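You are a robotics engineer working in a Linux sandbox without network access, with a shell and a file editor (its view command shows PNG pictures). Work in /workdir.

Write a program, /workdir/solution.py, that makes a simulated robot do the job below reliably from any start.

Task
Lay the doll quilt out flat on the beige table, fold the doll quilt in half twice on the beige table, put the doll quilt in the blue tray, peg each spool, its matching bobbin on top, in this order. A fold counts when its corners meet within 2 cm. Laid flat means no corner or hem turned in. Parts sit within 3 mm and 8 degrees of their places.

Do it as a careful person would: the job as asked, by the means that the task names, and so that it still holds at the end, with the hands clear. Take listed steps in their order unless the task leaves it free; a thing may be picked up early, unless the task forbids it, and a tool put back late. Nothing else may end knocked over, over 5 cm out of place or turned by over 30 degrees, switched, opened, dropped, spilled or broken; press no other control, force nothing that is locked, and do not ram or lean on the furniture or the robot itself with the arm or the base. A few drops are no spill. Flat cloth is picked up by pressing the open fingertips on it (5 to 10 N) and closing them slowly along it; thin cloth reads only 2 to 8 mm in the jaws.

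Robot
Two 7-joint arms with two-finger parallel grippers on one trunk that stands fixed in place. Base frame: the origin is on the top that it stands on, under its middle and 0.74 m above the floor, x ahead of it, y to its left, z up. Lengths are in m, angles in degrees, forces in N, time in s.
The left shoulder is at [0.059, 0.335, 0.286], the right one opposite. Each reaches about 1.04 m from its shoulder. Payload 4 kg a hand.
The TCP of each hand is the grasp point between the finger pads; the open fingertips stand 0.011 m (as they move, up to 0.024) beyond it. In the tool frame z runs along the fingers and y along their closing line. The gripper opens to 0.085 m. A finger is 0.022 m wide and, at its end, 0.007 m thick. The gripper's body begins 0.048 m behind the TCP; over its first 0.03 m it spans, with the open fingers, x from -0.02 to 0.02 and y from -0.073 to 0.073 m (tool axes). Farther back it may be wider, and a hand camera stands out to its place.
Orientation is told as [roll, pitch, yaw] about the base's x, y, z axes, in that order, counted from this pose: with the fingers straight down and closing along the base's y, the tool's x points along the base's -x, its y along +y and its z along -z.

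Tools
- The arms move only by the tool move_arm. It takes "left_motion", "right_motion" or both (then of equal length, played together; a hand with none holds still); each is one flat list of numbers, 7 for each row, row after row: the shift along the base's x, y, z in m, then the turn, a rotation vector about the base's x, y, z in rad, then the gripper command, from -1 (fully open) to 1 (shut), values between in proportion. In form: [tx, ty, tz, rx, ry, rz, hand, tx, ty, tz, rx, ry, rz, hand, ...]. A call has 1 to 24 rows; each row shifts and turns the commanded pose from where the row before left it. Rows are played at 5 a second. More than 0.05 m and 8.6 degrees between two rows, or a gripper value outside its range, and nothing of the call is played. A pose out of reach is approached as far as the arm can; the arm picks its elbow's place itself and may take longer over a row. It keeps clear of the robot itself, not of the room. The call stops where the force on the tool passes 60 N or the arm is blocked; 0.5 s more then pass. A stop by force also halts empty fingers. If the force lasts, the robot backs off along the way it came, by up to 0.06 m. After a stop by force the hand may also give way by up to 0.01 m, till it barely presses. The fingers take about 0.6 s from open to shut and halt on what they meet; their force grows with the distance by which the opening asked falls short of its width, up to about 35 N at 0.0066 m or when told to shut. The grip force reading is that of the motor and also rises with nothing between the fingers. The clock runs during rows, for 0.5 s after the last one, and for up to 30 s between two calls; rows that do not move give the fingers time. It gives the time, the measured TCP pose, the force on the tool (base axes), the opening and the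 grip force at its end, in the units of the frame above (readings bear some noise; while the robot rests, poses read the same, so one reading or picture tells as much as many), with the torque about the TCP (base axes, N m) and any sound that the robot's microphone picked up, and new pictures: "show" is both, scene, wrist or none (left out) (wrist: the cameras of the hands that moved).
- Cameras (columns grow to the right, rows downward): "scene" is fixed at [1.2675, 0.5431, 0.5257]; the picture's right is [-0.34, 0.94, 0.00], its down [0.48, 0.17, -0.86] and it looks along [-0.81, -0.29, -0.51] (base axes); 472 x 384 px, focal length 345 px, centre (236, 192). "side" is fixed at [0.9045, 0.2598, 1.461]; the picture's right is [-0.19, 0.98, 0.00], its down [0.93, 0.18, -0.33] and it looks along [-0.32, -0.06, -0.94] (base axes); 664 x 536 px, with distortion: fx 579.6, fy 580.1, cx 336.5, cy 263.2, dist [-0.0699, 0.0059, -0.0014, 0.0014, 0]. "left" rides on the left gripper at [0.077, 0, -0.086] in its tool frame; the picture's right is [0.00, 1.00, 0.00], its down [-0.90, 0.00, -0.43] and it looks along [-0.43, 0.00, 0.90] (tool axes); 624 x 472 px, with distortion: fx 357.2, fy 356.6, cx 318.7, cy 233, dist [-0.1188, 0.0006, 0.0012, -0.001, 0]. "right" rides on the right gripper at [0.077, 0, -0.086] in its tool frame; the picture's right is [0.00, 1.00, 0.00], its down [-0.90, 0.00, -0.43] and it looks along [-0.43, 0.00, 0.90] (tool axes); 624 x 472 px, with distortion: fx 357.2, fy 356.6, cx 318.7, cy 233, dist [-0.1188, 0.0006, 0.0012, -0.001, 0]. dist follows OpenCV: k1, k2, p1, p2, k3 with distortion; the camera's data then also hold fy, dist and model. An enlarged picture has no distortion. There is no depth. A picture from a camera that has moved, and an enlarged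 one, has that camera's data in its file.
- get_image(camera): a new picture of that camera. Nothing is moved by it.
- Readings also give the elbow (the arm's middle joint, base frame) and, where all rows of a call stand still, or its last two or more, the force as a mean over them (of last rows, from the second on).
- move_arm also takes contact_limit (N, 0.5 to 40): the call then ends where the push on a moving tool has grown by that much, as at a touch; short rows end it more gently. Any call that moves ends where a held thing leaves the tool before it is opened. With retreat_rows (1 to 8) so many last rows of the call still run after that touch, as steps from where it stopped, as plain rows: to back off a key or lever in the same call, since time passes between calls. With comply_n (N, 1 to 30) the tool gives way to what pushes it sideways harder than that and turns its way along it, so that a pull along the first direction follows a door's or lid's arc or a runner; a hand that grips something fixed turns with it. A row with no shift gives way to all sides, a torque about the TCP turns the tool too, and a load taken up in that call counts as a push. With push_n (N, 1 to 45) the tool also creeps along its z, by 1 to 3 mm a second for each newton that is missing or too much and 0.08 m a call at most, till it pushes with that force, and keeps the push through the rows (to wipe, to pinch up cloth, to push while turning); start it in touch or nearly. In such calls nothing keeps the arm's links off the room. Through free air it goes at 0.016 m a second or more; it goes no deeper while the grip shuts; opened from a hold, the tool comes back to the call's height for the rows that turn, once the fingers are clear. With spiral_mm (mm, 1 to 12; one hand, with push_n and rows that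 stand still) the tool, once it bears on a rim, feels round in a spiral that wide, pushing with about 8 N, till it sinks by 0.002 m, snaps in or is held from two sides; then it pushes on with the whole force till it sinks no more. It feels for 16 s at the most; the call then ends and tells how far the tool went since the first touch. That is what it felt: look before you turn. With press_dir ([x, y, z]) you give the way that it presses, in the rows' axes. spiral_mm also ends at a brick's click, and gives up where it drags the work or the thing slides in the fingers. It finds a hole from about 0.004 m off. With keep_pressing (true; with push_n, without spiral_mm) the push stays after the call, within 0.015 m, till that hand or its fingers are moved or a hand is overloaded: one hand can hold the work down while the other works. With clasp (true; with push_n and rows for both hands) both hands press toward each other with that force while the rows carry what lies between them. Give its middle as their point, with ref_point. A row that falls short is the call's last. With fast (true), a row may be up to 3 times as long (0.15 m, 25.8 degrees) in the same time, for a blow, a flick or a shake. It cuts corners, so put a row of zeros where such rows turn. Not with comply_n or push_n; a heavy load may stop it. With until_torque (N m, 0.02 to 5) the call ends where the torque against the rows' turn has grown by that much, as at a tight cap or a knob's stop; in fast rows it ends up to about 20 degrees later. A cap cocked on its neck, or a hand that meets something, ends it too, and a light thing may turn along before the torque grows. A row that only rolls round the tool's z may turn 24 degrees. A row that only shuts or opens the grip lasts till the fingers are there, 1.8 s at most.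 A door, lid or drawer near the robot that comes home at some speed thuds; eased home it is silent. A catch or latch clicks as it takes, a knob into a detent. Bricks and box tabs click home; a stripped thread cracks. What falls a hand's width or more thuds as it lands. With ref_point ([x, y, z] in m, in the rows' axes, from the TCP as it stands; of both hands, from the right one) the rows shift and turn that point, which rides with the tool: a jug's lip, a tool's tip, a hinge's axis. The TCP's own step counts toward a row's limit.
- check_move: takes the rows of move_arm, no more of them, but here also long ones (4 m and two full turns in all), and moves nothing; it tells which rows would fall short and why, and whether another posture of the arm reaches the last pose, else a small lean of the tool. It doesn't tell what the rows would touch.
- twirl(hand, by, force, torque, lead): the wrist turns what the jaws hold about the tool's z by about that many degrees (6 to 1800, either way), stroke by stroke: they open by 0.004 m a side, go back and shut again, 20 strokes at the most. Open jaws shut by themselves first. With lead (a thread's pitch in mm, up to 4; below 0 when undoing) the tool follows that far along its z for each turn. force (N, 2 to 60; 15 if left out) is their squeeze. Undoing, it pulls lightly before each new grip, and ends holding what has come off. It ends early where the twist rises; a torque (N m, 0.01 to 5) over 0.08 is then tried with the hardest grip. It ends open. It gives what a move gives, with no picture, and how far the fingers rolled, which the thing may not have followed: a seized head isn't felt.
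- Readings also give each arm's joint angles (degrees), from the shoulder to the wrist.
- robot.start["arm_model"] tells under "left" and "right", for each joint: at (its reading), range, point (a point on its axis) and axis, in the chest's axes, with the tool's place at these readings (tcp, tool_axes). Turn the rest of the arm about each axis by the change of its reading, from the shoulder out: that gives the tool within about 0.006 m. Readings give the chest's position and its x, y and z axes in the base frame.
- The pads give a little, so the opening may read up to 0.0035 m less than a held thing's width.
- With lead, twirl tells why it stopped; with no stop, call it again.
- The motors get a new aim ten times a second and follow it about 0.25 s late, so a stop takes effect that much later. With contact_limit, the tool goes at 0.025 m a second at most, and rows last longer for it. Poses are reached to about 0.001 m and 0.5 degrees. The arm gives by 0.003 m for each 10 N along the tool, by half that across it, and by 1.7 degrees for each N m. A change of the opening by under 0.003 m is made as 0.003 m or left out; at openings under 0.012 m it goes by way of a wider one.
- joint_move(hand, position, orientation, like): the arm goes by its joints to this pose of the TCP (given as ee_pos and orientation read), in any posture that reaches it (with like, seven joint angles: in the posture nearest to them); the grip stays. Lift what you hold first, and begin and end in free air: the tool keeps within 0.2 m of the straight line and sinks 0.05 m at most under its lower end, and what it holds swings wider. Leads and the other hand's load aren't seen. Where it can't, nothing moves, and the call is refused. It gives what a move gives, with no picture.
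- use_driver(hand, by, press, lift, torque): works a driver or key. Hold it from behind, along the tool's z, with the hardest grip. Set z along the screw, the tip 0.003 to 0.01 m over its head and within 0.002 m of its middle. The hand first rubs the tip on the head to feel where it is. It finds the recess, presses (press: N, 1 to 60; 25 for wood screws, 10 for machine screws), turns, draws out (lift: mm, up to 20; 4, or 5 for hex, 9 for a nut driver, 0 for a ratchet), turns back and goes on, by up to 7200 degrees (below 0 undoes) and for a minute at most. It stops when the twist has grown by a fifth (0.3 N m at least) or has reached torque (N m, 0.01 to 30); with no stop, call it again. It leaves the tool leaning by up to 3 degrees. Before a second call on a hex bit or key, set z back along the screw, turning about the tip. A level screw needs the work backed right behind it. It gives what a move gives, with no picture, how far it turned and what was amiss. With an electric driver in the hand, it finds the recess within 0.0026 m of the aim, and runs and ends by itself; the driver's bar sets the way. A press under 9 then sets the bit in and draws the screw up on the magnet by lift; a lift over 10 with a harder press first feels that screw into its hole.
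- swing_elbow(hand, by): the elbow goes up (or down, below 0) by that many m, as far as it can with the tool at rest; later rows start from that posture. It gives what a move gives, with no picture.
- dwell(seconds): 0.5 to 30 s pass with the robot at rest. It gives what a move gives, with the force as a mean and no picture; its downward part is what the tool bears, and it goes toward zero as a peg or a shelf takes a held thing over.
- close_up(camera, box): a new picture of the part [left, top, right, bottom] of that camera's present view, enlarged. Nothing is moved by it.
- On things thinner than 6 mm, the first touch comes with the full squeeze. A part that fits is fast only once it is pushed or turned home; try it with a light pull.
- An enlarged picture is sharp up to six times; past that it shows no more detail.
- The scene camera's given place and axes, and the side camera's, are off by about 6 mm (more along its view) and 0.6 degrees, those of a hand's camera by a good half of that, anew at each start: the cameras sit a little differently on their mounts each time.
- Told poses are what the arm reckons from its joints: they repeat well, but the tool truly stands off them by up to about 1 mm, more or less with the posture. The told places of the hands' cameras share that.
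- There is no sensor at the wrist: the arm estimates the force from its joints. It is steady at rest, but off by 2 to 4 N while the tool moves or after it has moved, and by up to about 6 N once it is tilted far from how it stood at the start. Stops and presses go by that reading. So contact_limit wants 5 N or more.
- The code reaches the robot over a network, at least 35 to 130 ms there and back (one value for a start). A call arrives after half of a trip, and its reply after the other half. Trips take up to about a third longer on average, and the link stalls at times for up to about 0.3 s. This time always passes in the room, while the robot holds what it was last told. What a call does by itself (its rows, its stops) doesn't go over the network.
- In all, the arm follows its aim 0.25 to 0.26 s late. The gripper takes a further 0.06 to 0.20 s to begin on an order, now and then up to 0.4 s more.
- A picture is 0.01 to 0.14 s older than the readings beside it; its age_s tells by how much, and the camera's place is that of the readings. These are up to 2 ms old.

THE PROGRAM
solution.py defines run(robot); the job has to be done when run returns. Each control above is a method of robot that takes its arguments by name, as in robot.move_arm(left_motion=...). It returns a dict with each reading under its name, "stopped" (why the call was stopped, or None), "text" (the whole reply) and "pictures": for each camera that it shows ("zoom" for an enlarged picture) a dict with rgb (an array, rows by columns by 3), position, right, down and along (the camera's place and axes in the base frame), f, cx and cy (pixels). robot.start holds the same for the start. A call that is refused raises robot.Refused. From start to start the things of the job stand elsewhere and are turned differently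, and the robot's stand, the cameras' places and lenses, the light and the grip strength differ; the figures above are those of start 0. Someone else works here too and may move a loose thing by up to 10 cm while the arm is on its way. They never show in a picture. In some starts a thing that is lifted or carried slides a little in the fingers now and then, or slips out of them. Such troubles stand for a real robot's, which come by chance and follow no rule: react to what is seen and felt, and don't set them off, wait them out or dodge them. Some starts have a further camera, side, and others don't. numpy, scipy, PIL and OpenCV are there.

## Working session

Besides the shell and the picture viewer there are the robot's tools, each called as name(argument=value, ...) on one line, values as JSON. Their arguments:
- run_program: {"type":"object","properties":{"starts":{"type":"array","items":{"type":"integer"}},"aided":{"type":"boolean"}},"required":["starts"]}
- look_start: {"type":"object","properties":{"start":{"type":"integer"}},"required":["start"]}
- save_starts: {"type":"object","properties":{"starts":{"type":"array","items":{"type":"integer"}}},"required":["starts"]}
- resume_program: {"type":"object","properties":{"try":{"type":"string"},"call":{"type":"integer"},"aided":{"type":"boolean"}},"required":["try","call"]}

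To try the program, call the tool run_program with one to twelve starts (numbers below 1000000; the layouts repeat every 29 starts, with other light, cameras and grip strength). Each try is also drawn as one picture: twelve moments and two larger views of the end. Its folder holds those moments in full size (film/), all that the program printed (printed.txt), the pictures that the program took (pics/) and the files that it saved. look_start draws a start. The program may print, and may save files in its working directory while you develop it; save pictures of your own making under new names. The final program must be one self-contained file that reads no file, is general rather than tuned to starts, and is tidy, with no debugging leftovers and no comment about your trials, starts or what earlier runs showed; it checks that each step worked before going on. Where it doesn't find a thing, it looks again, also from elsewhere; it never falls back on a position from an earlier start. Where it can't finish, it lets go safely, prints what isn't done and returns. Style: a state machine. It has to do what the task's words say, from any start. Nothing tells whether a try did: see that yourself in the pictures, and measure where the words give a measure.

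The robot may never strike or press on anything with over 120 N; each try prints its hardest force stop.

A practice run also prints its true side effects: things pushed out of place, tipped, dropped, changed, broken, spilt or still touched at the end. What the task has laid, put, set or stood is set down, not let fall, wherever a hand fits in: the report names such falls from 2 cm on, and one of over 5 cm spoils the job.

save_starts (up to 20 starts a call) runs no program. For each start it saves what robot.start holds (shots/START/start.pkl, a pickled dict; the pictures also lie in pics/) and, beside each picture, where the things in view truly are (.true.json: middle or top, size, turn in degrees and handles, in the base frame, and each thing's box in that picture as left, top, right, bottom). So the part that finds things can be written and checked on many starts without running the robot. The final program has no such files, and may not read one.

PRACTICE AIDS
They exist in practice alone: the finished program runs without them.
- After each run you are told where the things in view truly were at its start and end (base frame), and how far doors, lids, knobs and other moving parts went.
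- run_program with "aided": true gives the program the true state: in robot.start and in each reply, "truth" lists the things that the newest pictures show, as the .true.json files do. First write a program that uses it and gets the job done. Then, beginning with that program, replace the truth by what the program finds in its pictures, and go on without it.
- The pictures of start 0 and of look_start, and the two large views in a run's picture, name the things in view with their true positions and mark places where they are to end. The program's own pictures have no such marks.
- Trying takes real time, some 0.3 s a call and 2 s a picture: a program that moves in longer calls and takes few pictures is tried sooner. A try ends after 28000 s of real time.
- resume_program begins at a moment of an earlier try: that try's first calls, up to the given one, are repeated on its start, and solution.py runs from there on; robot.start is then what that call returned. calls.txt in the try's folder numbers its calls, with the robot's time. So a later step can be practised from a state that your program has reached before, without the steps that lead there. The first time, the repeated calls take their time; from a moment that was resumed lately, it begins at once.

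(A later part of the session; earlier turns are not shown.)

```bash
cd /workdir; cat src/b_vision.py src/d_quilt.py src/e_scene.py
```

```text
# ---------------------------------------------------------------------------- cameras

def sample(image, xy):
    """Reads an image between its pixels, at an array of (column, row) pairs."""
    flat = np.asarray(xy, np.float32).reshape(-1, 2)
    padded = np.resize(flat, (-(-len(flat) // 1024), 1024, 2))
    values = cv2.remap(image, padded, None, cv2.INTER_LINEAR, borderMode=cv2.BORDER_REPLICATE)
    return values.reshape(-1, *image.shape[2:])[:len(flat)].reshape(np.shape(xy)[:-1] + image.shape[2:])


def hsv(rgb):
    """Hue in degrees, saturation, and brightness as a share of the table's."""
    h, s, v = cv2.cvtColor(np.asarray(rgb, np.float32).reshape(-1, 1, 3), cv2.COLOR_RGB2HSV).T
    return tuple(c.reshape(np.shape(rgb)[:-1]) for c in (h, s, v / TABLE_RGB[0]))


def chroma(rgb):
    return rgb / np.maximum(rgb.sum(-1, keepdims=True), 1.0)


def disc(radius):
    return cv2.getStructuringElement(cv2.MORPH_ELLIPSE, (2 * int(radius) + 1,) * 2)


def morph(mask, operation, radius):
    return cv2.morphologyEx(mask.astype(np.uint8), operation, disc(max(radius, 1))) > 0


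@dataclass
class Plan:
    """A picture redrawn as seen from straight above, true to scale at one height."""
    points: np.ndarray
    rgb: np.ndarray
    seen: np.ndarray
    step: float

    def xy(self, pixels):
        return self.points[0, 0, :2] + np.asarray(pixels, float) * self.step

    def pixel(self, xy):
        return (np.asarray(xy)[..., :2] - self.points[0, 0, :2]) / self.step


class View:
    """A hand camera's picture, with its colours balanced on the table's."""

    def __init__(self, picture, tcp, tool, gap, mount, cast):
        self.picture, self.tcp, self.tool, self.gap, self.mount = picture, tcp, tool, gap, mount
        self.axes = np.array([picture[k] for k in ("right", "down", "along")], float)
        self.focal = np.array([picture["f"], picture.get("fy", picture["f"])])
        self.middle = np.array([picture["cx"], picture["cy"]])
        self.rgb = picture["rgb"].astype(np.float32)
        self.cast = self.table_colour(cast)
        self.rgb *= (TABLE_RGB / self.cast).astype(np.float32)

    @property
    def origin(self):
        return np.array(self.picture["position"]) + self.tool @ self.mount

    def bearings(self, points):
        local = (points - self.origin) @ self.axes.T
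        return local[..., :2] / np.maximum(local[..., 2:], 1e-3)

    def pixels(self, points):
        n = np.clip(self.bearings(points), -1.3, 1.3)
        k1, k2, p1, p2, k3 = self.picture.get("dist", [0.0] * 5)
        x, y, r2 = n[..., 0], n[..., 1], (n**2).sum(-1)
        radial = 1 + r2 * (k1 + r2 * (k2 + r2 * k3))
        bent = np.stack([x * radial + 2 * p1 * x * y + p2 * (r2 + 2 * x * x),
                         y * radial + 2 * p2 * x * y + p1 * (r2 + 2 * y * y)], -1)
        return bent * self.focal + self.middle

    def colours(self, points):
        return sample(self.rgb, self.pixels(points))

    def sees(self, points):
        """Which points lie in the picture and aren't behind the camera's own fingers."""
        corners = np.array(np.meshgrid([-1, 1], [-1, 1], [-1, 1])).reshape(3, -1).T
        hidden = np.zeros((600, 600), np.uint8)
        for middle, half in hand_boxes(self.gap)[:7]:
            outline = self.bearings(self.tcp + (middle + corners * (half + 0.0015)) @ self.tool.T)
            cv2.fillConvexPoly(hidden, cv2.convexHull((outline * 200 + 300).astype(np.int32)), 255)
        n, px = self.bearings(points), self.pixels(points)
        inside = ((px > 1) & (px < np.array(self.rgb.shape[1::-1]) - 2) & (abs(n) < 1.2)).all(-1)
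        return inside & (sample(hidden, np.clip(n, -1.4, 1.4) * 200 + 300) == 0)

    def table_colour(self, cast):
        """The table's colour in this picture; cast is what it was in the camera's last one."""
        ground = self.grid(self.origin[:2], 1.2 * self.origin[2], 0.0, self.origin[2] / 40)
        colours = self.colours(ground[self.sees(ground) & on_table(ground, 0.01)])
        if cast is None:
            cast = np.median(colours, 0)
        for tolerance in (0.03, 0.015):
            alike = colours[np.linalg.norm(chroma(colours) - chroma(cast), axis=-1) < tolerance]
            if len(alike) > 150:
                cast = np.median(alike, 0)
        return cast

    @staticmethod
    def grid(centre, half, z, step):
        ticks = np.arange(-half, half + step / 2, step)
        x, y = np.meshgrid(centre[0] + ticks, centre[1] + ticks)
        return np.stack([x, y, np.full_like(x, z)], -1)

    def plan(self, centre, half, z, step):
        points = self.grid(centre, half, z, step)
        return Plan(points, self.colours(points), self.sees(points), step)

    def overview(self, z):
        """A coarse plan of about all that the picture shows."""
        return self.plan(self.slide(self.origin + self.axes[2], z), 0.85 * self.origin[2], z, 0.002)

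    def slide(self, point, z):
        """Where the line of sight through a point meets another height."""
        ray = point - self.origin
        return self.origin + ray * (z - self.origin[2]) / ray[2]


def fit_mount(view):
    """How far the camera sits from its told place, found from the outline of the open fingers."""
    edge, outward = [], []
    for side in (-1, 1):
        corners = view.tcp + (FINGER_OUTLINE * [1, side, 1]) @ view.tool.T
        for a, b in zip(corners, corners[1:]):
            edge += [a + (b - a) * t for t in np.linspace(0.2, 0.8, 10)]
            outward += [side * across(unit(view.pixels(b) - view.pixels(a)))] * 10
    edge, outward = np.array(edge), np.array(outward)
    light = cv2.GaussianBlur(view.rgb.max(2), (0, 0), 0.8)

    def contrast(shifts_mm, width):
        pixels = view.pixels(edge - (0.001 * shifts_mm @ view.tool.T)[..., None, :])
        step = sample(light, pixels + outward * width) - sample(light, pixels - outward * width)
        return np.sqrt(np.maximum(step, 0) + 5).mean(-1)

    shifts = np.array(np.meshgrid(*[np.arange(-14, 14.1, 0.7)] * 3)).reshape(3, -1).T
    best = shifts[contrast(shifts, 1.5).argmax()]
    fine = best + shifts[abs(shifts).max(1) < 7.1] / 6
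    return view.mount + 0.001 * fine[contrast(fine, 0.7).argmax()]


def triangulate(sightings):
    """The point nearest to the lines of sight (view, point), and by how much they miss it."""
    flats = [np.eye(3) - np.outer(*[unit(p - view.origin)] * 2) for view, p in sightings]
    point = np.linalg.solve(sum(flats), sum(f @ p for f, (_, p) in zip(flats, sightings)))
    return point, max(norm(f @ (point - p)) for f, (_, p) in zip(flats, sightings))


def fit_rect(plan, mask, size, least):
    """The rectangle of this size that best covers the mask.

    None if the mask fills under least of it, or if much of it lies outside the picture.
    """
    if (mask & plan.seen).sum() * plan.step**2 < least * size[0] * size[1]:
        return None
    reach = int(np.hypot(*size) / 2 / plan.step) + 4
    solid = cv2.blur((mask & plan.seen).astype(np.float32), (reach, reach), borderType=cv2.BORDER_CONSTANT)
    window = tuple(slice(max(i - 2 * reach, 0), i + 2 * reach) for i in np.unravel_index(solid.argmax(), solid.shape))
    plan, mask = Plan(plan.points[window], plan.rgb[window], plan.seen[window], plan.step), mask[window]
    weight = np.where(plan.seen, np.where(mask, 1.0, -0.5), 0.0).astype(np.float32)
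    offsets = View.grid((0, 0), reach * plan.step, 0, plan.step)

    def best_at(angle):
        depth = Rect(np.zeros(2), angle, size).distance(offsets) / plan.step
        kernel = (1.5 * np.clip(0.5 - depth, 0, 1) - 0.5 * np.clip(3.5 - depth, 0, 1)).astype(np.float32)
        fit = cv2.filter2D(weight, -1, kernel, borderType=cv2.BORDER_CONSTANT)
        _, score, _, pixel = cv2.minMaxLoc(fit)
        return score, angle, pixel

    _, angle, _ = max(map(best_at, range(0, 180, 6)))
    _, angle, pixel = max(map(best_at, np.arange(angle - 4, angle + 5)))
    rect = Rect(plan.xy(pixel), float(angle), size)
    seen = plan.seen & (rect.distance(plan.points) < 0)
    cells = size[0] * size[1] / plan.step**2
    return rect if (mask & seen).sum() > least * cells and seen.sum() > 0.85 * cells else None


class Eyes:
    """Takes pictures with the hand cameras; the first few of each also calibrate it."""

    def __init__(self, arms):
        self.arms = arms
        self.mounts = {h: [] for h in HANDS}
        self.cast = {}
        self.last = None

    def look(self, hand):
        picture = self.arms.robot.get_image(camera=hand)["pictures"][hand]
        view = View(picture, self.arms.pos(hand), self.arms.axes(hand), self.arms.gap(hand),
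                    np.zeros(3), self.cast.get(hand))
        self.cast[hand] = view.cast
        if len(self.mounts[hand]) < 5 and view.gap > FULL_GAP - 0.001:
            self.mounts[hand].append(fit_mount(view))
            log('mount', hand, self.mounts[hand][-1].round(4))  #DBG
        if self.mounts[hand]:
            view.mount = np.median(self.mounts[hand], 0)
        keep(view, hand)  #DBG
        self.last = view
        return view

    def look_down(self, hand, xy, height, yaw=None):
        """Takes a picture of a spot, with open fingers, from as nearly straight above as the arm can."""
        for yaw in [yaw] * (yaw is not None) + [easy_yaw(hand, xy)]:
            for slant in sorted(range(-20, 31, 2), key=abs):
                tilt = leaning(yaw, CAMERA_PITCH + slant)
                camera = at(xy + height * np.tan(np.radians(slant)) * along(yaw), height)
                p = camera - tool_axes(yaw, tilt) @ CAMERA_IN_TOOL
                if in_reach(hand, p, yaw, tilt):
                    self.arms.travel(hand, p, yaw, tilt, height=min(p[2], 0.15), gap=FULL_GAP)
                    if p[2] > 0.2:
                        self.arms.straighten(hand)
                    return self.look(hand)
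        raise Mishap("the camera can't be brought over the spot")


# ---------------------------------------------------------------------------- the quilt's shape

QUILT_SIDE, QUILT_TOP = 0.335, 0.003
OUTLINE_STEP = 0.002


@dataclass
class Edge:
    """A nearly straight stretch of the outline, running counterclockwise, and the share of it that is hem."""
    points: np.ndarray
    hem: float

    @property
    def length(self):
        return norm(self.points[-1] - self.points[0])

    @property
    def inward(self):
        return across(unit(self.points[-1] - self.points[0]))

    @property
    def depths(self):
        """How far inside the straight line between its ends each of its points lies."""
        return (self.points - self.points[0]) @ self.inward

    def spots(self, first, last):
        """Its points so far from its first end and so far from its last."""
        walked = (self.points - self.points[0]) @ -across(self.inward)
        return [self.points[abs(walked - distance).argmin()] for distance in (first, self.length - last)]


class Quilt:
    """The quilt as seen from above: its outline, which parts of that are hem, and its long edges."""

    def __init__(self, plan, mask, binding):
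        self.plan, self.mask, self.binding = plan, mask, binding
        self.area = mask.sum() * plan.step**2
        self.share = self.area / QUILT_SIDE**2
        self.centre = plan.points[mask][:, :2].mean(0)
        contours, _ = cv2.findContours(mask.astype(np.uint8), cv2.RETR_EXTERNAL, cv2.CHAIN_APPROX_NONE)
        rim = ndimage.gaussian_filter1d(plan.xy(max(contours, key=len)[::-1, 0]), 1.5, axis=0, mode="wrap")
        walked = np.r_[0, np.cumsum(np.linalg.norm(np.diff(rim, axis=0), axis=1))]
        self.outline = np.stack([np.interp(np.arange(0, walked[-1], OUTLINE_STEP), walked, c) for c in rim.T], 1)
        ahead, behind = (self.direction(*span) for span in ((0, 8), (-8, 0)))
        self.turn = np.degrees(np.angle(ahead / behind))
        inward = self.direction(-3, 3) * 1j
        self.inward = np.c_[inward.real, inward.imag]
        self.hidden = self.outline[~self.probe(plan.seen, -0.007)]
        bound = np.sum([self.probe(binding, depth) for depth in np.arange(0.001, 0.0075, 0.001)], 0) > 1
        self.is_hem = ndimage.median_filter(bound & self.probe(plan.seen, -0.007), 7, mode="wrap")
        self.edges = self.straight_edges()

    def direction(self, start, end):
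        """The outline's direction between two offsets from each of its points, as complex numbers."""
        chord = (np.roll(self.outline, -end, 0) - np.roll(self.outline, -start, 0)) @ [1, 1j] + 1e-9
        return chord / abs(chord)

    def probe(self, mask, depth):
        return sample(mask.astype(np.float32), self.plan.pixel(self.outline + depth * self.inward)) > 0.5

    def inward_at(self, index):
        """The direction from a point of the outline toward the bulk of the cloth near it."""
        near = self.plan.points[self.mask][:, :2] - self.outline[index]
        return unit(near[np.linalg.norm(near, axis=1) < 0.045].mean(0))

    def covers(self, xy):
        return sample(self.mask.astype(np.float32), self.plan.pixel(xy)) > 0.5

    def middle_along(self, xy, direction):
        """How far along a direction the middle of the cloth lies from xy."""
        steps = np.arange(-0.12, 0.12, 0.001)
        covered = steps[self.covers(xy + steps[:, None] * direction)]
        return float(covered.mean()) if len(covered) else 0.0

    def straight_edges(self):
        """The long edges that run between the bends of its convex hull."""
        count = len(self.outline)
        hull = cv2.approxPolyDP(cv2.convexHull(self.outline.astype(np.float32)), 0.006, True)[:, 0]
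        bends = np.sort(cKDTree(self.outline).query(hull)[1])
        runs = [np.arange(first, first + (last - first) % count + 1) % count
                for step in (1, 2, 3) for first, last in zip(bends, np.roll(bends, -step))]
        edges = [Edge(self.outline[run], self.is_hem[run].mean()) for run in runs]
        return [edge for edge in edges if edge.length > 0.22 and edge.depths.min() > -0.018]

    @property
    def box(self):
        """The least rectangle round it, its first axis the one nearer to the table's length."""
        middle, size, angle = cv2.minAreaRect(self.outline.astype(np.float32) * 1000)
        turns = int(np.round((TABLE_YAW - angle) / 90))
        return Rect(np.array(middle) / 1000, angle + 90 * turns, tuple(np.roll(size, turns) / 1000))

    @property
    def flat(self):
        """Whether all four corners and hems lie out at their full length."""
        box = self.box
        corners = box.centre + np.array([[1, 1], [1, -1], [-1, 1], [-1, -1]]) * box.size / 2 @ box.axes
        return bool(min(box.size) > QUILT_SIDE - 0.01 and cKDTree(self.outline).query(corners)[0].max() < 0.014
                    and self.is_hem.mean() > 0.96 and self.share > 0.955)

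    def folded(self, times):
        """Whether it is a full rectangle of the size that so many even folds leave."""
        long, short = sorted(self.box.size, reverse=True)
        half = QUILT_SIDE / 2
        longest, shortest = (QUILT_SIDE + 0.014, half + 0.009) if times == 1 else (half + PAR.get('tol', 0.018), half + 0.009)
        return bool(longest - 0.03 < long < longest and half - 0.014 < short < shortest and self.area > 0.88 * long * short)

    def drift(self, view, xy):
        """How far the cloth round xy lies from where this plan has it, by a closer view.

        None if the view doesn't show the same cloth there.
        """
        close = view.plan(xy, 0.05, QUILT_TOP, 0.001)
        before = sample(self.plan.rgb, self.plan.pixel(View.grid(xy, 0.064, QUILT_TOP, 0.001)))
        before, now = (cv2.GaussianBlur(chroma(rgb), (0, 0), 1.5) for rgb in (before, close.rgb))
        seen = morph(close.seen, cv2.MORPH_ERODE, 3)
        misfit = cv2.matchTemplate(before, now, cv2.TM_SQDIFF, mask=seen.astype(np.uint8)) / max(seen.sum(), 1)
        misfit = cv2.resize(misfit, None, fx=5, fy=5, interpolation=cv2.INTER_CUBIC)
        least, _, pixel, _ = cv2.minMaxLoc(misfit)
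        drift = ((misfit.shape[0] - 1) / 2 - np.array(pixel)) * 0.0002
        log('drift', drift.round(4), round(least / now[seen].var(0).sum(), 2))  #DBG
        return drift if least < 0.45 * now[seen].var(0).sum() and abs(drift).max() < 0.013 else None

    def still_at(self, view, xy):
        """Whether a closer view has cloth and bare table round xy about where this plan has."""
        close = view.plan(xy, 0.05, QUILT_TOP, 0.002)
        return (cloth_like(close.rgb) == self.covers(close.points))[close.seen].mean() > 0.75


def cloth_like(rgb):
    return np.linalg.norm(chroma(rgb) - chroma(TABLE_RGB), axis=-1) > 0.03


def find_quilt(views, near, scene):
    """The quilt in a plan pieced together from these views, or None."""
    points = View.grid(near, 0.4, QUILT_TOP, 0.001)
    plan = Plan(points, np.zeros(points.shape, np.float32), np.zeros(points.shape[:2], bool), 0.001)
    other = np.zeros_like(plan.seen)
    for view in views:
        new = view.sees(points) & ~plan.seen
        plan.rgb[new] = view.colours(points[new])
        plan.seen |= new
        other[new] = scene.shows_things(view, points[new], plan.rgb[new])
    rgb = cv2.GaussianBlur(plan.rgb, (0, 0), 1.0)
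    h, s, _ = hsv(rgb)
    usable = morph(plan.seen, cv2.MORPH_ERODE, 2) & on_table(points, 0.004) & ~other
    binding = (abs(wrap(h + 13)) < 9.5) & (s > 0.38) & usable
    cloth = ndimage.binary_fill_holes(morph(cloth_like(rgb) & usable, cv2.MORPH_CLOSE, 2))
    labels, count = ndimage.label(morph(cloth, cv2.MORPH_OPEN, 2))
    votes = np.bincount(labels[binding], minlength=count + 2)[1:]
    if votes.max() < 150:
        return None
    return Quilt(plan, morph(labels == 1 + votes.argmax(), cv2.MORPH_ERODE, 2), binding)


# ---------------------------------------------------------------------------- the scene

class Scene:
    """Where things were last seen."""

    def __init__(self):
        self.tray = self.stand = self.board = self.quilt = None
        self.parts = {}
        self.pegged = {}
        self.seen_from = {}

    def note_furniture(self, view):
        """Takes over the places that a view shows, where things have moved or it shows them better."""
        for name, find in (("tray", find_tray), ("stand", find_stand), ("board", find_board)):
            old, new = getattr(self, name), find(view)
            if new is None:
                continue
            distance = norm(view.origin - at(new.centre, 0.0))
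            if old is not None:
                new.angle = old.angle + (new.angle - old.angle + 90) % 180 - 90
            if old is None or distance < self.seen_from[name] + 0.02 or norm(new.centre - old.centre) > 0.015:
                log(name, new.centre.round(4), new.angle, true_rect(dict(tray='blue tray', stand='peg stand', board='')[name]))  #DBG
                setattr(self, name, new)
                self.seen_from[name] = distance

    def shows_things(self, view, points, rgb):
        """Which of these points on the table have the stand, the board or the tray before them."""
        covered = np.zeros(len(points), bool)
        for rect, top in ((self.stand, STAND_TOP), (self.board, BOARD_TOP), (self.tray, TRAY_RIM)):
            if rect is not None:
                raised = view.origin + (points - view.origin) * (1 - top / view.origin[2])
                within = np.minimum(rect.distance(points), rect.distance(raised)) < 0.01
                if rect is self.tray:
                    within &= tray_blue(rgb) | (rect.distance(raised) > -0.012)
                covered |= within
        return covered

    def obstacles(self, without=None, cloth=True):
        """Points on everything that a hand has to keep clear of."""
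        points = [part.body() for key, part in self.parts.items() if key != without]
        if self.tray is not None:
            points.append([at(xy, z) for xy in self.tray.rim(0.006) for z in (TRAY_RIM, TRAY_RIM / 2)])
        if self.board is not None:
            rim = Rect(self.board.centre, self.board.angle, np.add(BOARD_SIZE, 0.012))
            points.append([at(xy, BOARD_TOP - 0.002) for xy in rim.grid(0.006)])
        if self.stand is not None:
            points.append([at(xy, STAND_TOP) for xy in self.stand.grid(0.006)])
            for index, xy in enumerate(peg_places(self.stand)):
                points.append([at(xy, z) for z in np.arange(PEG_TOP + 0.004, 0, -0.005)])
                if index in self.pegged.values():
                    points.append(Part("spool", None, at(xy, PEG_TOP - 0.006)).body())
        if cloth and self.quilt is not None:
            points.append([at(xy, 0.015) for xy in self.quilt.outline[::3]])
        return np.vstack([np.zeros((0, 3))] + [np.reshape(p, (-1, 3)) for p in points])

    def work_area(self):
        """A free square of the quilt's size on the table, as near as may be to where both hands reach best."""
        best = (SHOULDER["left"][:2] + SHOULDER["right"][:2]) / 2 + 0.38 * U - 0.14 * V
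        fixed = np.vstack([rect.rim(0.01) for rect in (self.tray, self.stand, self.board) if rect is not None])

        def cost(area):
            room = Rect(area.centre, area.angle, (QUILT_SIDE, QUILT_SIDE + 0.06)).distance(fixed).min()
            return norm(area.centre - best) + 0.003 * abs(area.angle - TABLE_YAW) - 2 * min(room, 0.035) - 6 * min(room, 0.01)

        return min((Rect(best + u * U + v * V, TABLE_YAW + turn, (QUILT_SIDE, QUILT_SIDE))
                    for u in np.arange(-0.06, 0.081, 0.005) for v in np.arange(-0.04, 0.161, 0.02)
                    for turn in (0, -10, 10, -20, 20)), key=cost)
```

```bash
cd /workdir; cat src/c_things.py; cat dev/x4.py dev/x5.py dev/qm.py; ls runs | tail -40 | tr '\n' ' '
```

```text
# ---------------------------------------------------------------------------- rigid things

TRAY_SIZE, TRAY_RIM = (0.245, 0.245), 0.04
BOARD_SIZE, BOARD_TOP = (0.19, 0.11), 0.008
STAND_SIZE, STAND_TOP = (0.14, 0.07), 0.021
PEG_OFFSET, PEG_TOP, PEG_CHAMFER = 0.034, 0.083, 0.002
RADIUS = {"spool": 0.0139, "bobbin": 0.0099}
HEIGHT = {"spool": 0.044, "bobbin": 0.012}
SEAT = {"spool": STAND_TOP + HEIGHT["spool"], "bobbin": STAND_TOP + sum(HEIGHT.values())}
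HOLE_RADIUS = 0.0034
HUE = {"teal": 178.0, "orange": 22.0}


@dataclass
class Part:
    """A spool or bobbin. top is the middle of its upper face, or of its ridge if it is askew."""
    kind: str
    colour: str
    top: np.ndarray
    lies_along: float = None

    @property
    def upright(self):
        return self.lies_along is None

    def body(self):
        """Points on its surface."""
        ring = np.array([along(a) for a in range(0, 360, 30)]) * RADIUS[self.kind]
        if not self.upright and self.kind == "spool":
            ring = Rect(np.zeros(2), self.lies_along, (HEIGHT["spool"], 2 * RADIUS["spool"])).grid(0.007)
        return np.array([at(self.top[:2] + r, z) for r in ring for z in np.arange(self.top[2], 0, -0.006)])


def thread_masks(rgb):
    h, s, v = hsv(rgb)
    return {"teal": (abs(h - HUE["teal"]) < 17) & (s > 0.42) & (v > 0.15),
            "orange": (abs(h - HUE["orange"]) < 8) & (s > 0.68) & (v > 0.35)}


def tray_blue(rgb):
    h, s, _ = hsv(rgb)
    return (abs(h - 200) < 12) & (s > 0.2)


def find_tray(view):
    plan = view.overview(TRAY_RIM)
    blue = morph(tray_blue(plan.rgb) & plan.seen, cv2.MORPH_OPEN, 1)
    labels, count = ndimage.label(morph(blue, cv2.MORPH_CLOSE, 2))
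    if not count:
        return None
    blue = ndimage.binary_fill_holes(labels == 1 + np.bincount(labels.ravel())[1:].argmax())
    return fit_rect(plan, blue, TRAY_SIZE, 0.45)


def find_stand(view):
    plan = view.overview(STAND_TOP)
    h, s, v = hsv(plan.rgb)
    return fit_rect(plan, (abs(h - 21) < 10) & (s > 0.3) & (s < 0.7) & (v < 0.85), STAND_SIZE, 0.55)


def find_board(view):
    plan = view.overview(BOARD_TOP)
    h, s, v = hsv(plan.rgb)
    felt = ((abs(h - 215) < 50) | (s < 0.06)) & (s < 0.3) & (v < 0.85) & on_table(plan.points)
    return fit_rect(plan, felt, BOARD_SIZE, 0.6)


def peg_places(stand):
    return [stand.centre + side * PEG_OFFSET * along(stand.angle) for side in (-1, 1)]


def find_peg_tip(view, near):
    """The bright tip of a bare peg, seen against the brown stand."""
    plan = view.plan(near, 0.012, PEG_TOP - PEG_CHAMFER, 0.0002)
    blue = cv2.GaussianBlur(plan.rgb[..., 2], (0, 0), 1.5)
    labels, count = ndimage.label(blue > np.median(blue) + 32)
    for label in range(1, count + 1):
        rows, columns = np.nonzero(labels == label)
        middle, radius = cv2.minEnclosingCircle(np.c_[columns, rows].astype(np.float32))
        if 0.0018 < radius * plan.step < 0.0034 and len(rows) > 1.8 * radius**2:
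            return plan.xy(middle)
    return None


def fit_face(view, guess, radii, spread, rise=0.0):
    """Fits level, concentric circles to the edges in the picture.

    Their middle is sought within spread of the guess, and within rise of its height. Gives the
    middle and the share of the outer circle along which there is an edge.
    """
    rays = np.array([at(along(a), 0) for a in range(0, 360, 10)])
    width = max(0.0004, norm(guess - view.origin) / view.focal[0])
    inner, outer = (np.concatenate([rays * (r + side * width) for r in radii]) for side in (-1, 1))

    def edges(middles):
        a, b = (view.colours(middles[..., None, :] + ring) for ring in (inner, outer))
        return np.linalg.norm(a - b, axis=-1) / (a.max(-1) + b.max(-1) + 30)

    for step, half, up in ((0.0006, spread, rise), (0.00015, 0.00075, min(rise, 0.0015))):
        heights = guess[2] + np.linspace(-up, up, 2 * int(up / step / 3) + 1)
        middles = np.concatenate([View.grid(view.slide(guess, z), half, z, step).reshape(-1, 3) for z in heights])
        guess = middles[np.sqrt(edges(middles)).mean(-1).argmax()]
    return guess, float((edges(guess)[:len(rays)] > 0.07).mean())


def face_colours(view, kind, top):
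    return view.colours(top + np.array([at(along(a), 0) * r * RADIUS[kind] for a in range(0, 360, 20) for r in (0.6, 0.7)]))


def part_colour(view, kind, top):
    """The colour of a bobbin's face or of a spool's thread, or None where it doesn't show."""
    if kind == "bobbin":
        h, s, v = hsv(np.median(face_colours(view, kind, top), 0))
        return next((name for name, hue in HUE.items() if abs(wrap(h - hue)) < 14 and s > 0.17 and v > 0.4), None)
    facing = heading(view.origin - top)
    side = np.array([top + at(0.0125 * along(facing + a), -depth)
                     for a in range(-40, 41, 20) for depth in np.arange(0.012, 0.04, 0.003)])
    shares = {name: (mask & view.sees(side)).mean() for name, mask in thread_masks(view.colours(side)).items()}
    name = max(shares, key=shares.get)
    return name if shares[name] > 0.2 else None


def find_upright(view, kind, near, half, z):
    """Parts of one kind whose upper face, a plain disc with a dark hole, is at about height z."""
    plan = view.plan(near, half, z, 0.001 if half > 0.05 else 0.0005)
    light = plan.rgb.max(2) + 10
    dark = 1 - (cv2.GaussianBlur(light, (0, 0), 0.0016 / plan.step) / cv2.GaussianBlur(light, (0, 0), 0.0045 / plan.step))
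    spots = (dark > 0.1) & (dark == cv2.dilate(dark, disc(0.005 / plan.step))) & plan.seen
    parts = []
    for spot in plan.points[spots & on_table(plan.points, -0.02)]:
        face = face_colours(view, kind, spot)
        usual = np.median(face, 0)
        _, s, v = hsv(usual)
        fits = (s < 0.17 and v > 0.7) if kind == "spool" else part_colour(view, kind, spot)
        if not fits or np.percentile(np.linalg.norm(face - usual, axis=1), 85) > 0.13 * norm(usual):
            continue
        top, share = fit_face(view, spot, (RADIUS[kind], HOLE_RADIUS), 0.0012, 0.012)
        top = view.slide(top, z)
        if share > 0.7:
            parts.append(Part(kind, part_colour(view, kind, top), top))
    return parts


def find_askew(view, near, half, upright):
    """Patches of thread colour that no upright part accounts for: parts that lie or lean."""
    plan = view.plan(near, half, 0.014, 0.001)
    parts = []
    for colour, mask in thread_masks(plan.rgb).items():
        mask = morph(morph(mask & plan.seen, cv2.MORPH_CLOSE, 2), cv2.MORPH_OPEN, 3)
        labels, count = ndimage.label(ndimage.binary_fill_holes(mask & on_table(plan.points, -0.02)))
        for label in range(1, count + 1):
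            points = plan.points[labels == label]
            middle, size, angle = cv2.minAreaRect(points[:, :2].astype(np.float32) * 1000)
            middle, length, width = np.array(middle) / 1000, max(size) / 1000, min(size) / 1000
            angle += 90 * (size[1] > size[0])
            shadows = [view.slide(p.top - [0, 0, drop * HEIGHT[p.kind]], 0.014)[:2]
                       for p in upright for drop in (0, 0.5, 1)]
            if (any(norm(middle - s) < 0.016 for s in shadows) or len(points) * 1e-6 < 0.65 * length * width
                    or not view.sees(View.grid(middle, 0.03, 0.014, 0.03)).all()):
                continue
            if 0.031 < length < 0.046 and 0.021 < width < 0.032:
                parts.append(Part("spool", colour, at(middle, 2 * RADIUS["spool"]), angle))
            elif 0.016 < length < 0.029 and 0.009 < width < 0.024:
                parts.append(Part("bobbin", colour, at(middle, 0.018), angle + 90))
    return parts


def find_parts(view, near, half):
    upright = [part for kind in RADIUS for part in find_upright(view, kind, near, half, HEIGHT[kind] + BOARD_TOP / 2)]
    return upright + find_askew(view, near, half, upright)

CFG = {41: dict(span2=0.095, l2=0.013), 42: dict(span2=0.095, l2=0.011, o2=0.0), 43: dict(lead=4), 44: dict(lead=5, o2=0.0), 45: dict(pre=1, w2=0.045, push2=7), 46: dict(pre=1, w2=0.045, push2=7, o2=0.0)}
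def mark(tag, arms):
    rel(tag)
    if tag == 'closed' or tag == 'carried' and arms.pos('left')[2] > 0.1: snap(tag, 0.13)
def run(robot):
    job = _S['job'] = Job(Spy(robot)); s = start_no()
    st = restore(job, '/workdir/runs/028_start%d/state_%03d.pkl' % (s, {18: 138, 11: 105}[s]))
    PAR.update(tol=0.03, stop=lambda st: st in (State.STOW, State.FLATTEN) or _S['calls'] > 3, **CFG[run_no()]); log('CFG', CFG[run_no()])
    try: job.run(st)
    except StopIteration: pass
    except Exception: log(traceback.format_exc())

def zoom(tag, hand, p, half=0.03):
    job = _S['job']; v = job.eyes.look(hand); c = v.pixels(np.array(p)); w = half / norm(p - v.origin) * v.focal[0]
    im = job.robot._r.close_up(camera=hand, box=[int(c[0] - w), int(c[1] - w * 0.75), int(c[0] + w), int(c[1] + w * 0.75)])['pictures']['zoom']['rgb']
    _S['snaps'] = _S.get('snaps', 0) + 1; cv2.imwrite('s%02d_%s.jpg' % (_S['snaps'], tag), im[..., ::-1])
def worst(q):
    box = q.box; cs = box.centre + np.array([[1, 1], [1, -1], [-1, 1], [-1, -1]]) * box.size / 2 @ box.axes
    d = cKDTree(q.outline).query(cs)[0]; log('corner gaps', d.round(4), [round(min(norm(c - t) for t in corners()), 4) for c in cs]); return cs[d.argmax()]
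def run(robot):
    job = _S['job'] = Job(Spy(robot)); arms, cloth = job.arms, job.cloth
    restore(job, '/workdir/runs/028_start23/state_072.pkl')
    try:
        q = cloth.look(); c = worst(q); out = unit(c - q.centre); hand = 'right'
        job.eyes.look_down(hand, c - 0.015 * out, 0.16); zoom('top', hand, at(c - 0.015 * out, 0.0))
        for yaw in (heading(-out), heading(-out) + 70):
            tilt = leaning(yaw, 20); arms.travel(hand, at(c - 0.02 * out + 0.0 * along(yaw), 0.04), yaw, tilt, gap=FULL_GAP); zoom('side', hand, at(c - 0.015 * out, 0.0))
        for push in (4, 10):
            yaw = easy_yaw(hand, c); yaw = heading(out) + 90 * np.round(wrap(yaw - heading(out)) / 90)
            hold = c - 0.2 * out
            arms.travel('left', at(hold + 0.05 * U, 0.05), easy_yaw('left', hold), reaching_tilt('left', at(hold, 0.03)), gap=0.04)
            arms.go('left', dict(p=at(arms.pos('left'), 0.005)), step=0.005, contact_limit=10)
            arms.travel(hand, at(c - 0.035 * out, 0.04), yaw, (0, 0), gap=0.0)
            arms.go(hand, dict(p=at(arms.pos(hand), 0.005)), step=0.005, contact_limit=5)
            arms.play({hand: [[*(0.01 * out), 0, 0, 0, 0, 1]] * 5}, push_n=push); mark('wiped', arms)
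            arms.move({h: [dict(p=at(arms.pos(h), 0.12))] for h in HANDS})
            q = cloth.look(); c = worst(q)
            job.eyes.look_down(hand, c - 0.015 * out, 0.16); zoom('top', hand, at(c - 0.015 * out, 0.0))
    except Exception: log(traceback.format_exc())
import sys,glob,cv2,numpy as np
sys.path.insert(0,'/workdir/dev'); from mont import mont
# qm.py run cols size starts... : one row of quilt plans per start
run,cols,size=sys.argv[1],int(sys.argv[2]),int(sys.argv[3]); ims=[];lab=[]
for s in sys.argv[4:]:
    s,_,skip=s.partition(':'); fs=sorted(glob.glob('/workdir/runs/%s_start%s/q*.jpg'%(run,s)))[int(skip or 0):][:cols]
    ims+=[cv2.imread(f)[15:-15,15:-15] for f in fs]+[np.zeros((9,9,3),np.uint8)]*(cols-len(fs)); lab+=[s+' '+f[-7:-4] for f in fs]+['']*(cols-len(fs))
cv2.imwrite('/tmp/m.png',mont(ims,cols,size,size,lab))
028_start23 028_start4 028_start6 028_start7 028_start8 029_start18 030_start18 031_start18 032_start18 033_start18 034_start18 035_start18 036_start18 037_start18 038_start18 039_start18 040_start18 041_start18 042_start18 043_start18 044_start18 045_start18 046_start18 047_start0 047_start13 047_start18 047_start21 047_start23 047_start8 048_start1 048_start3 048_start4 048_start5 049_start0 049_start2 049_start21 049_start23 049_start7 049_start8 050_start23 
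```

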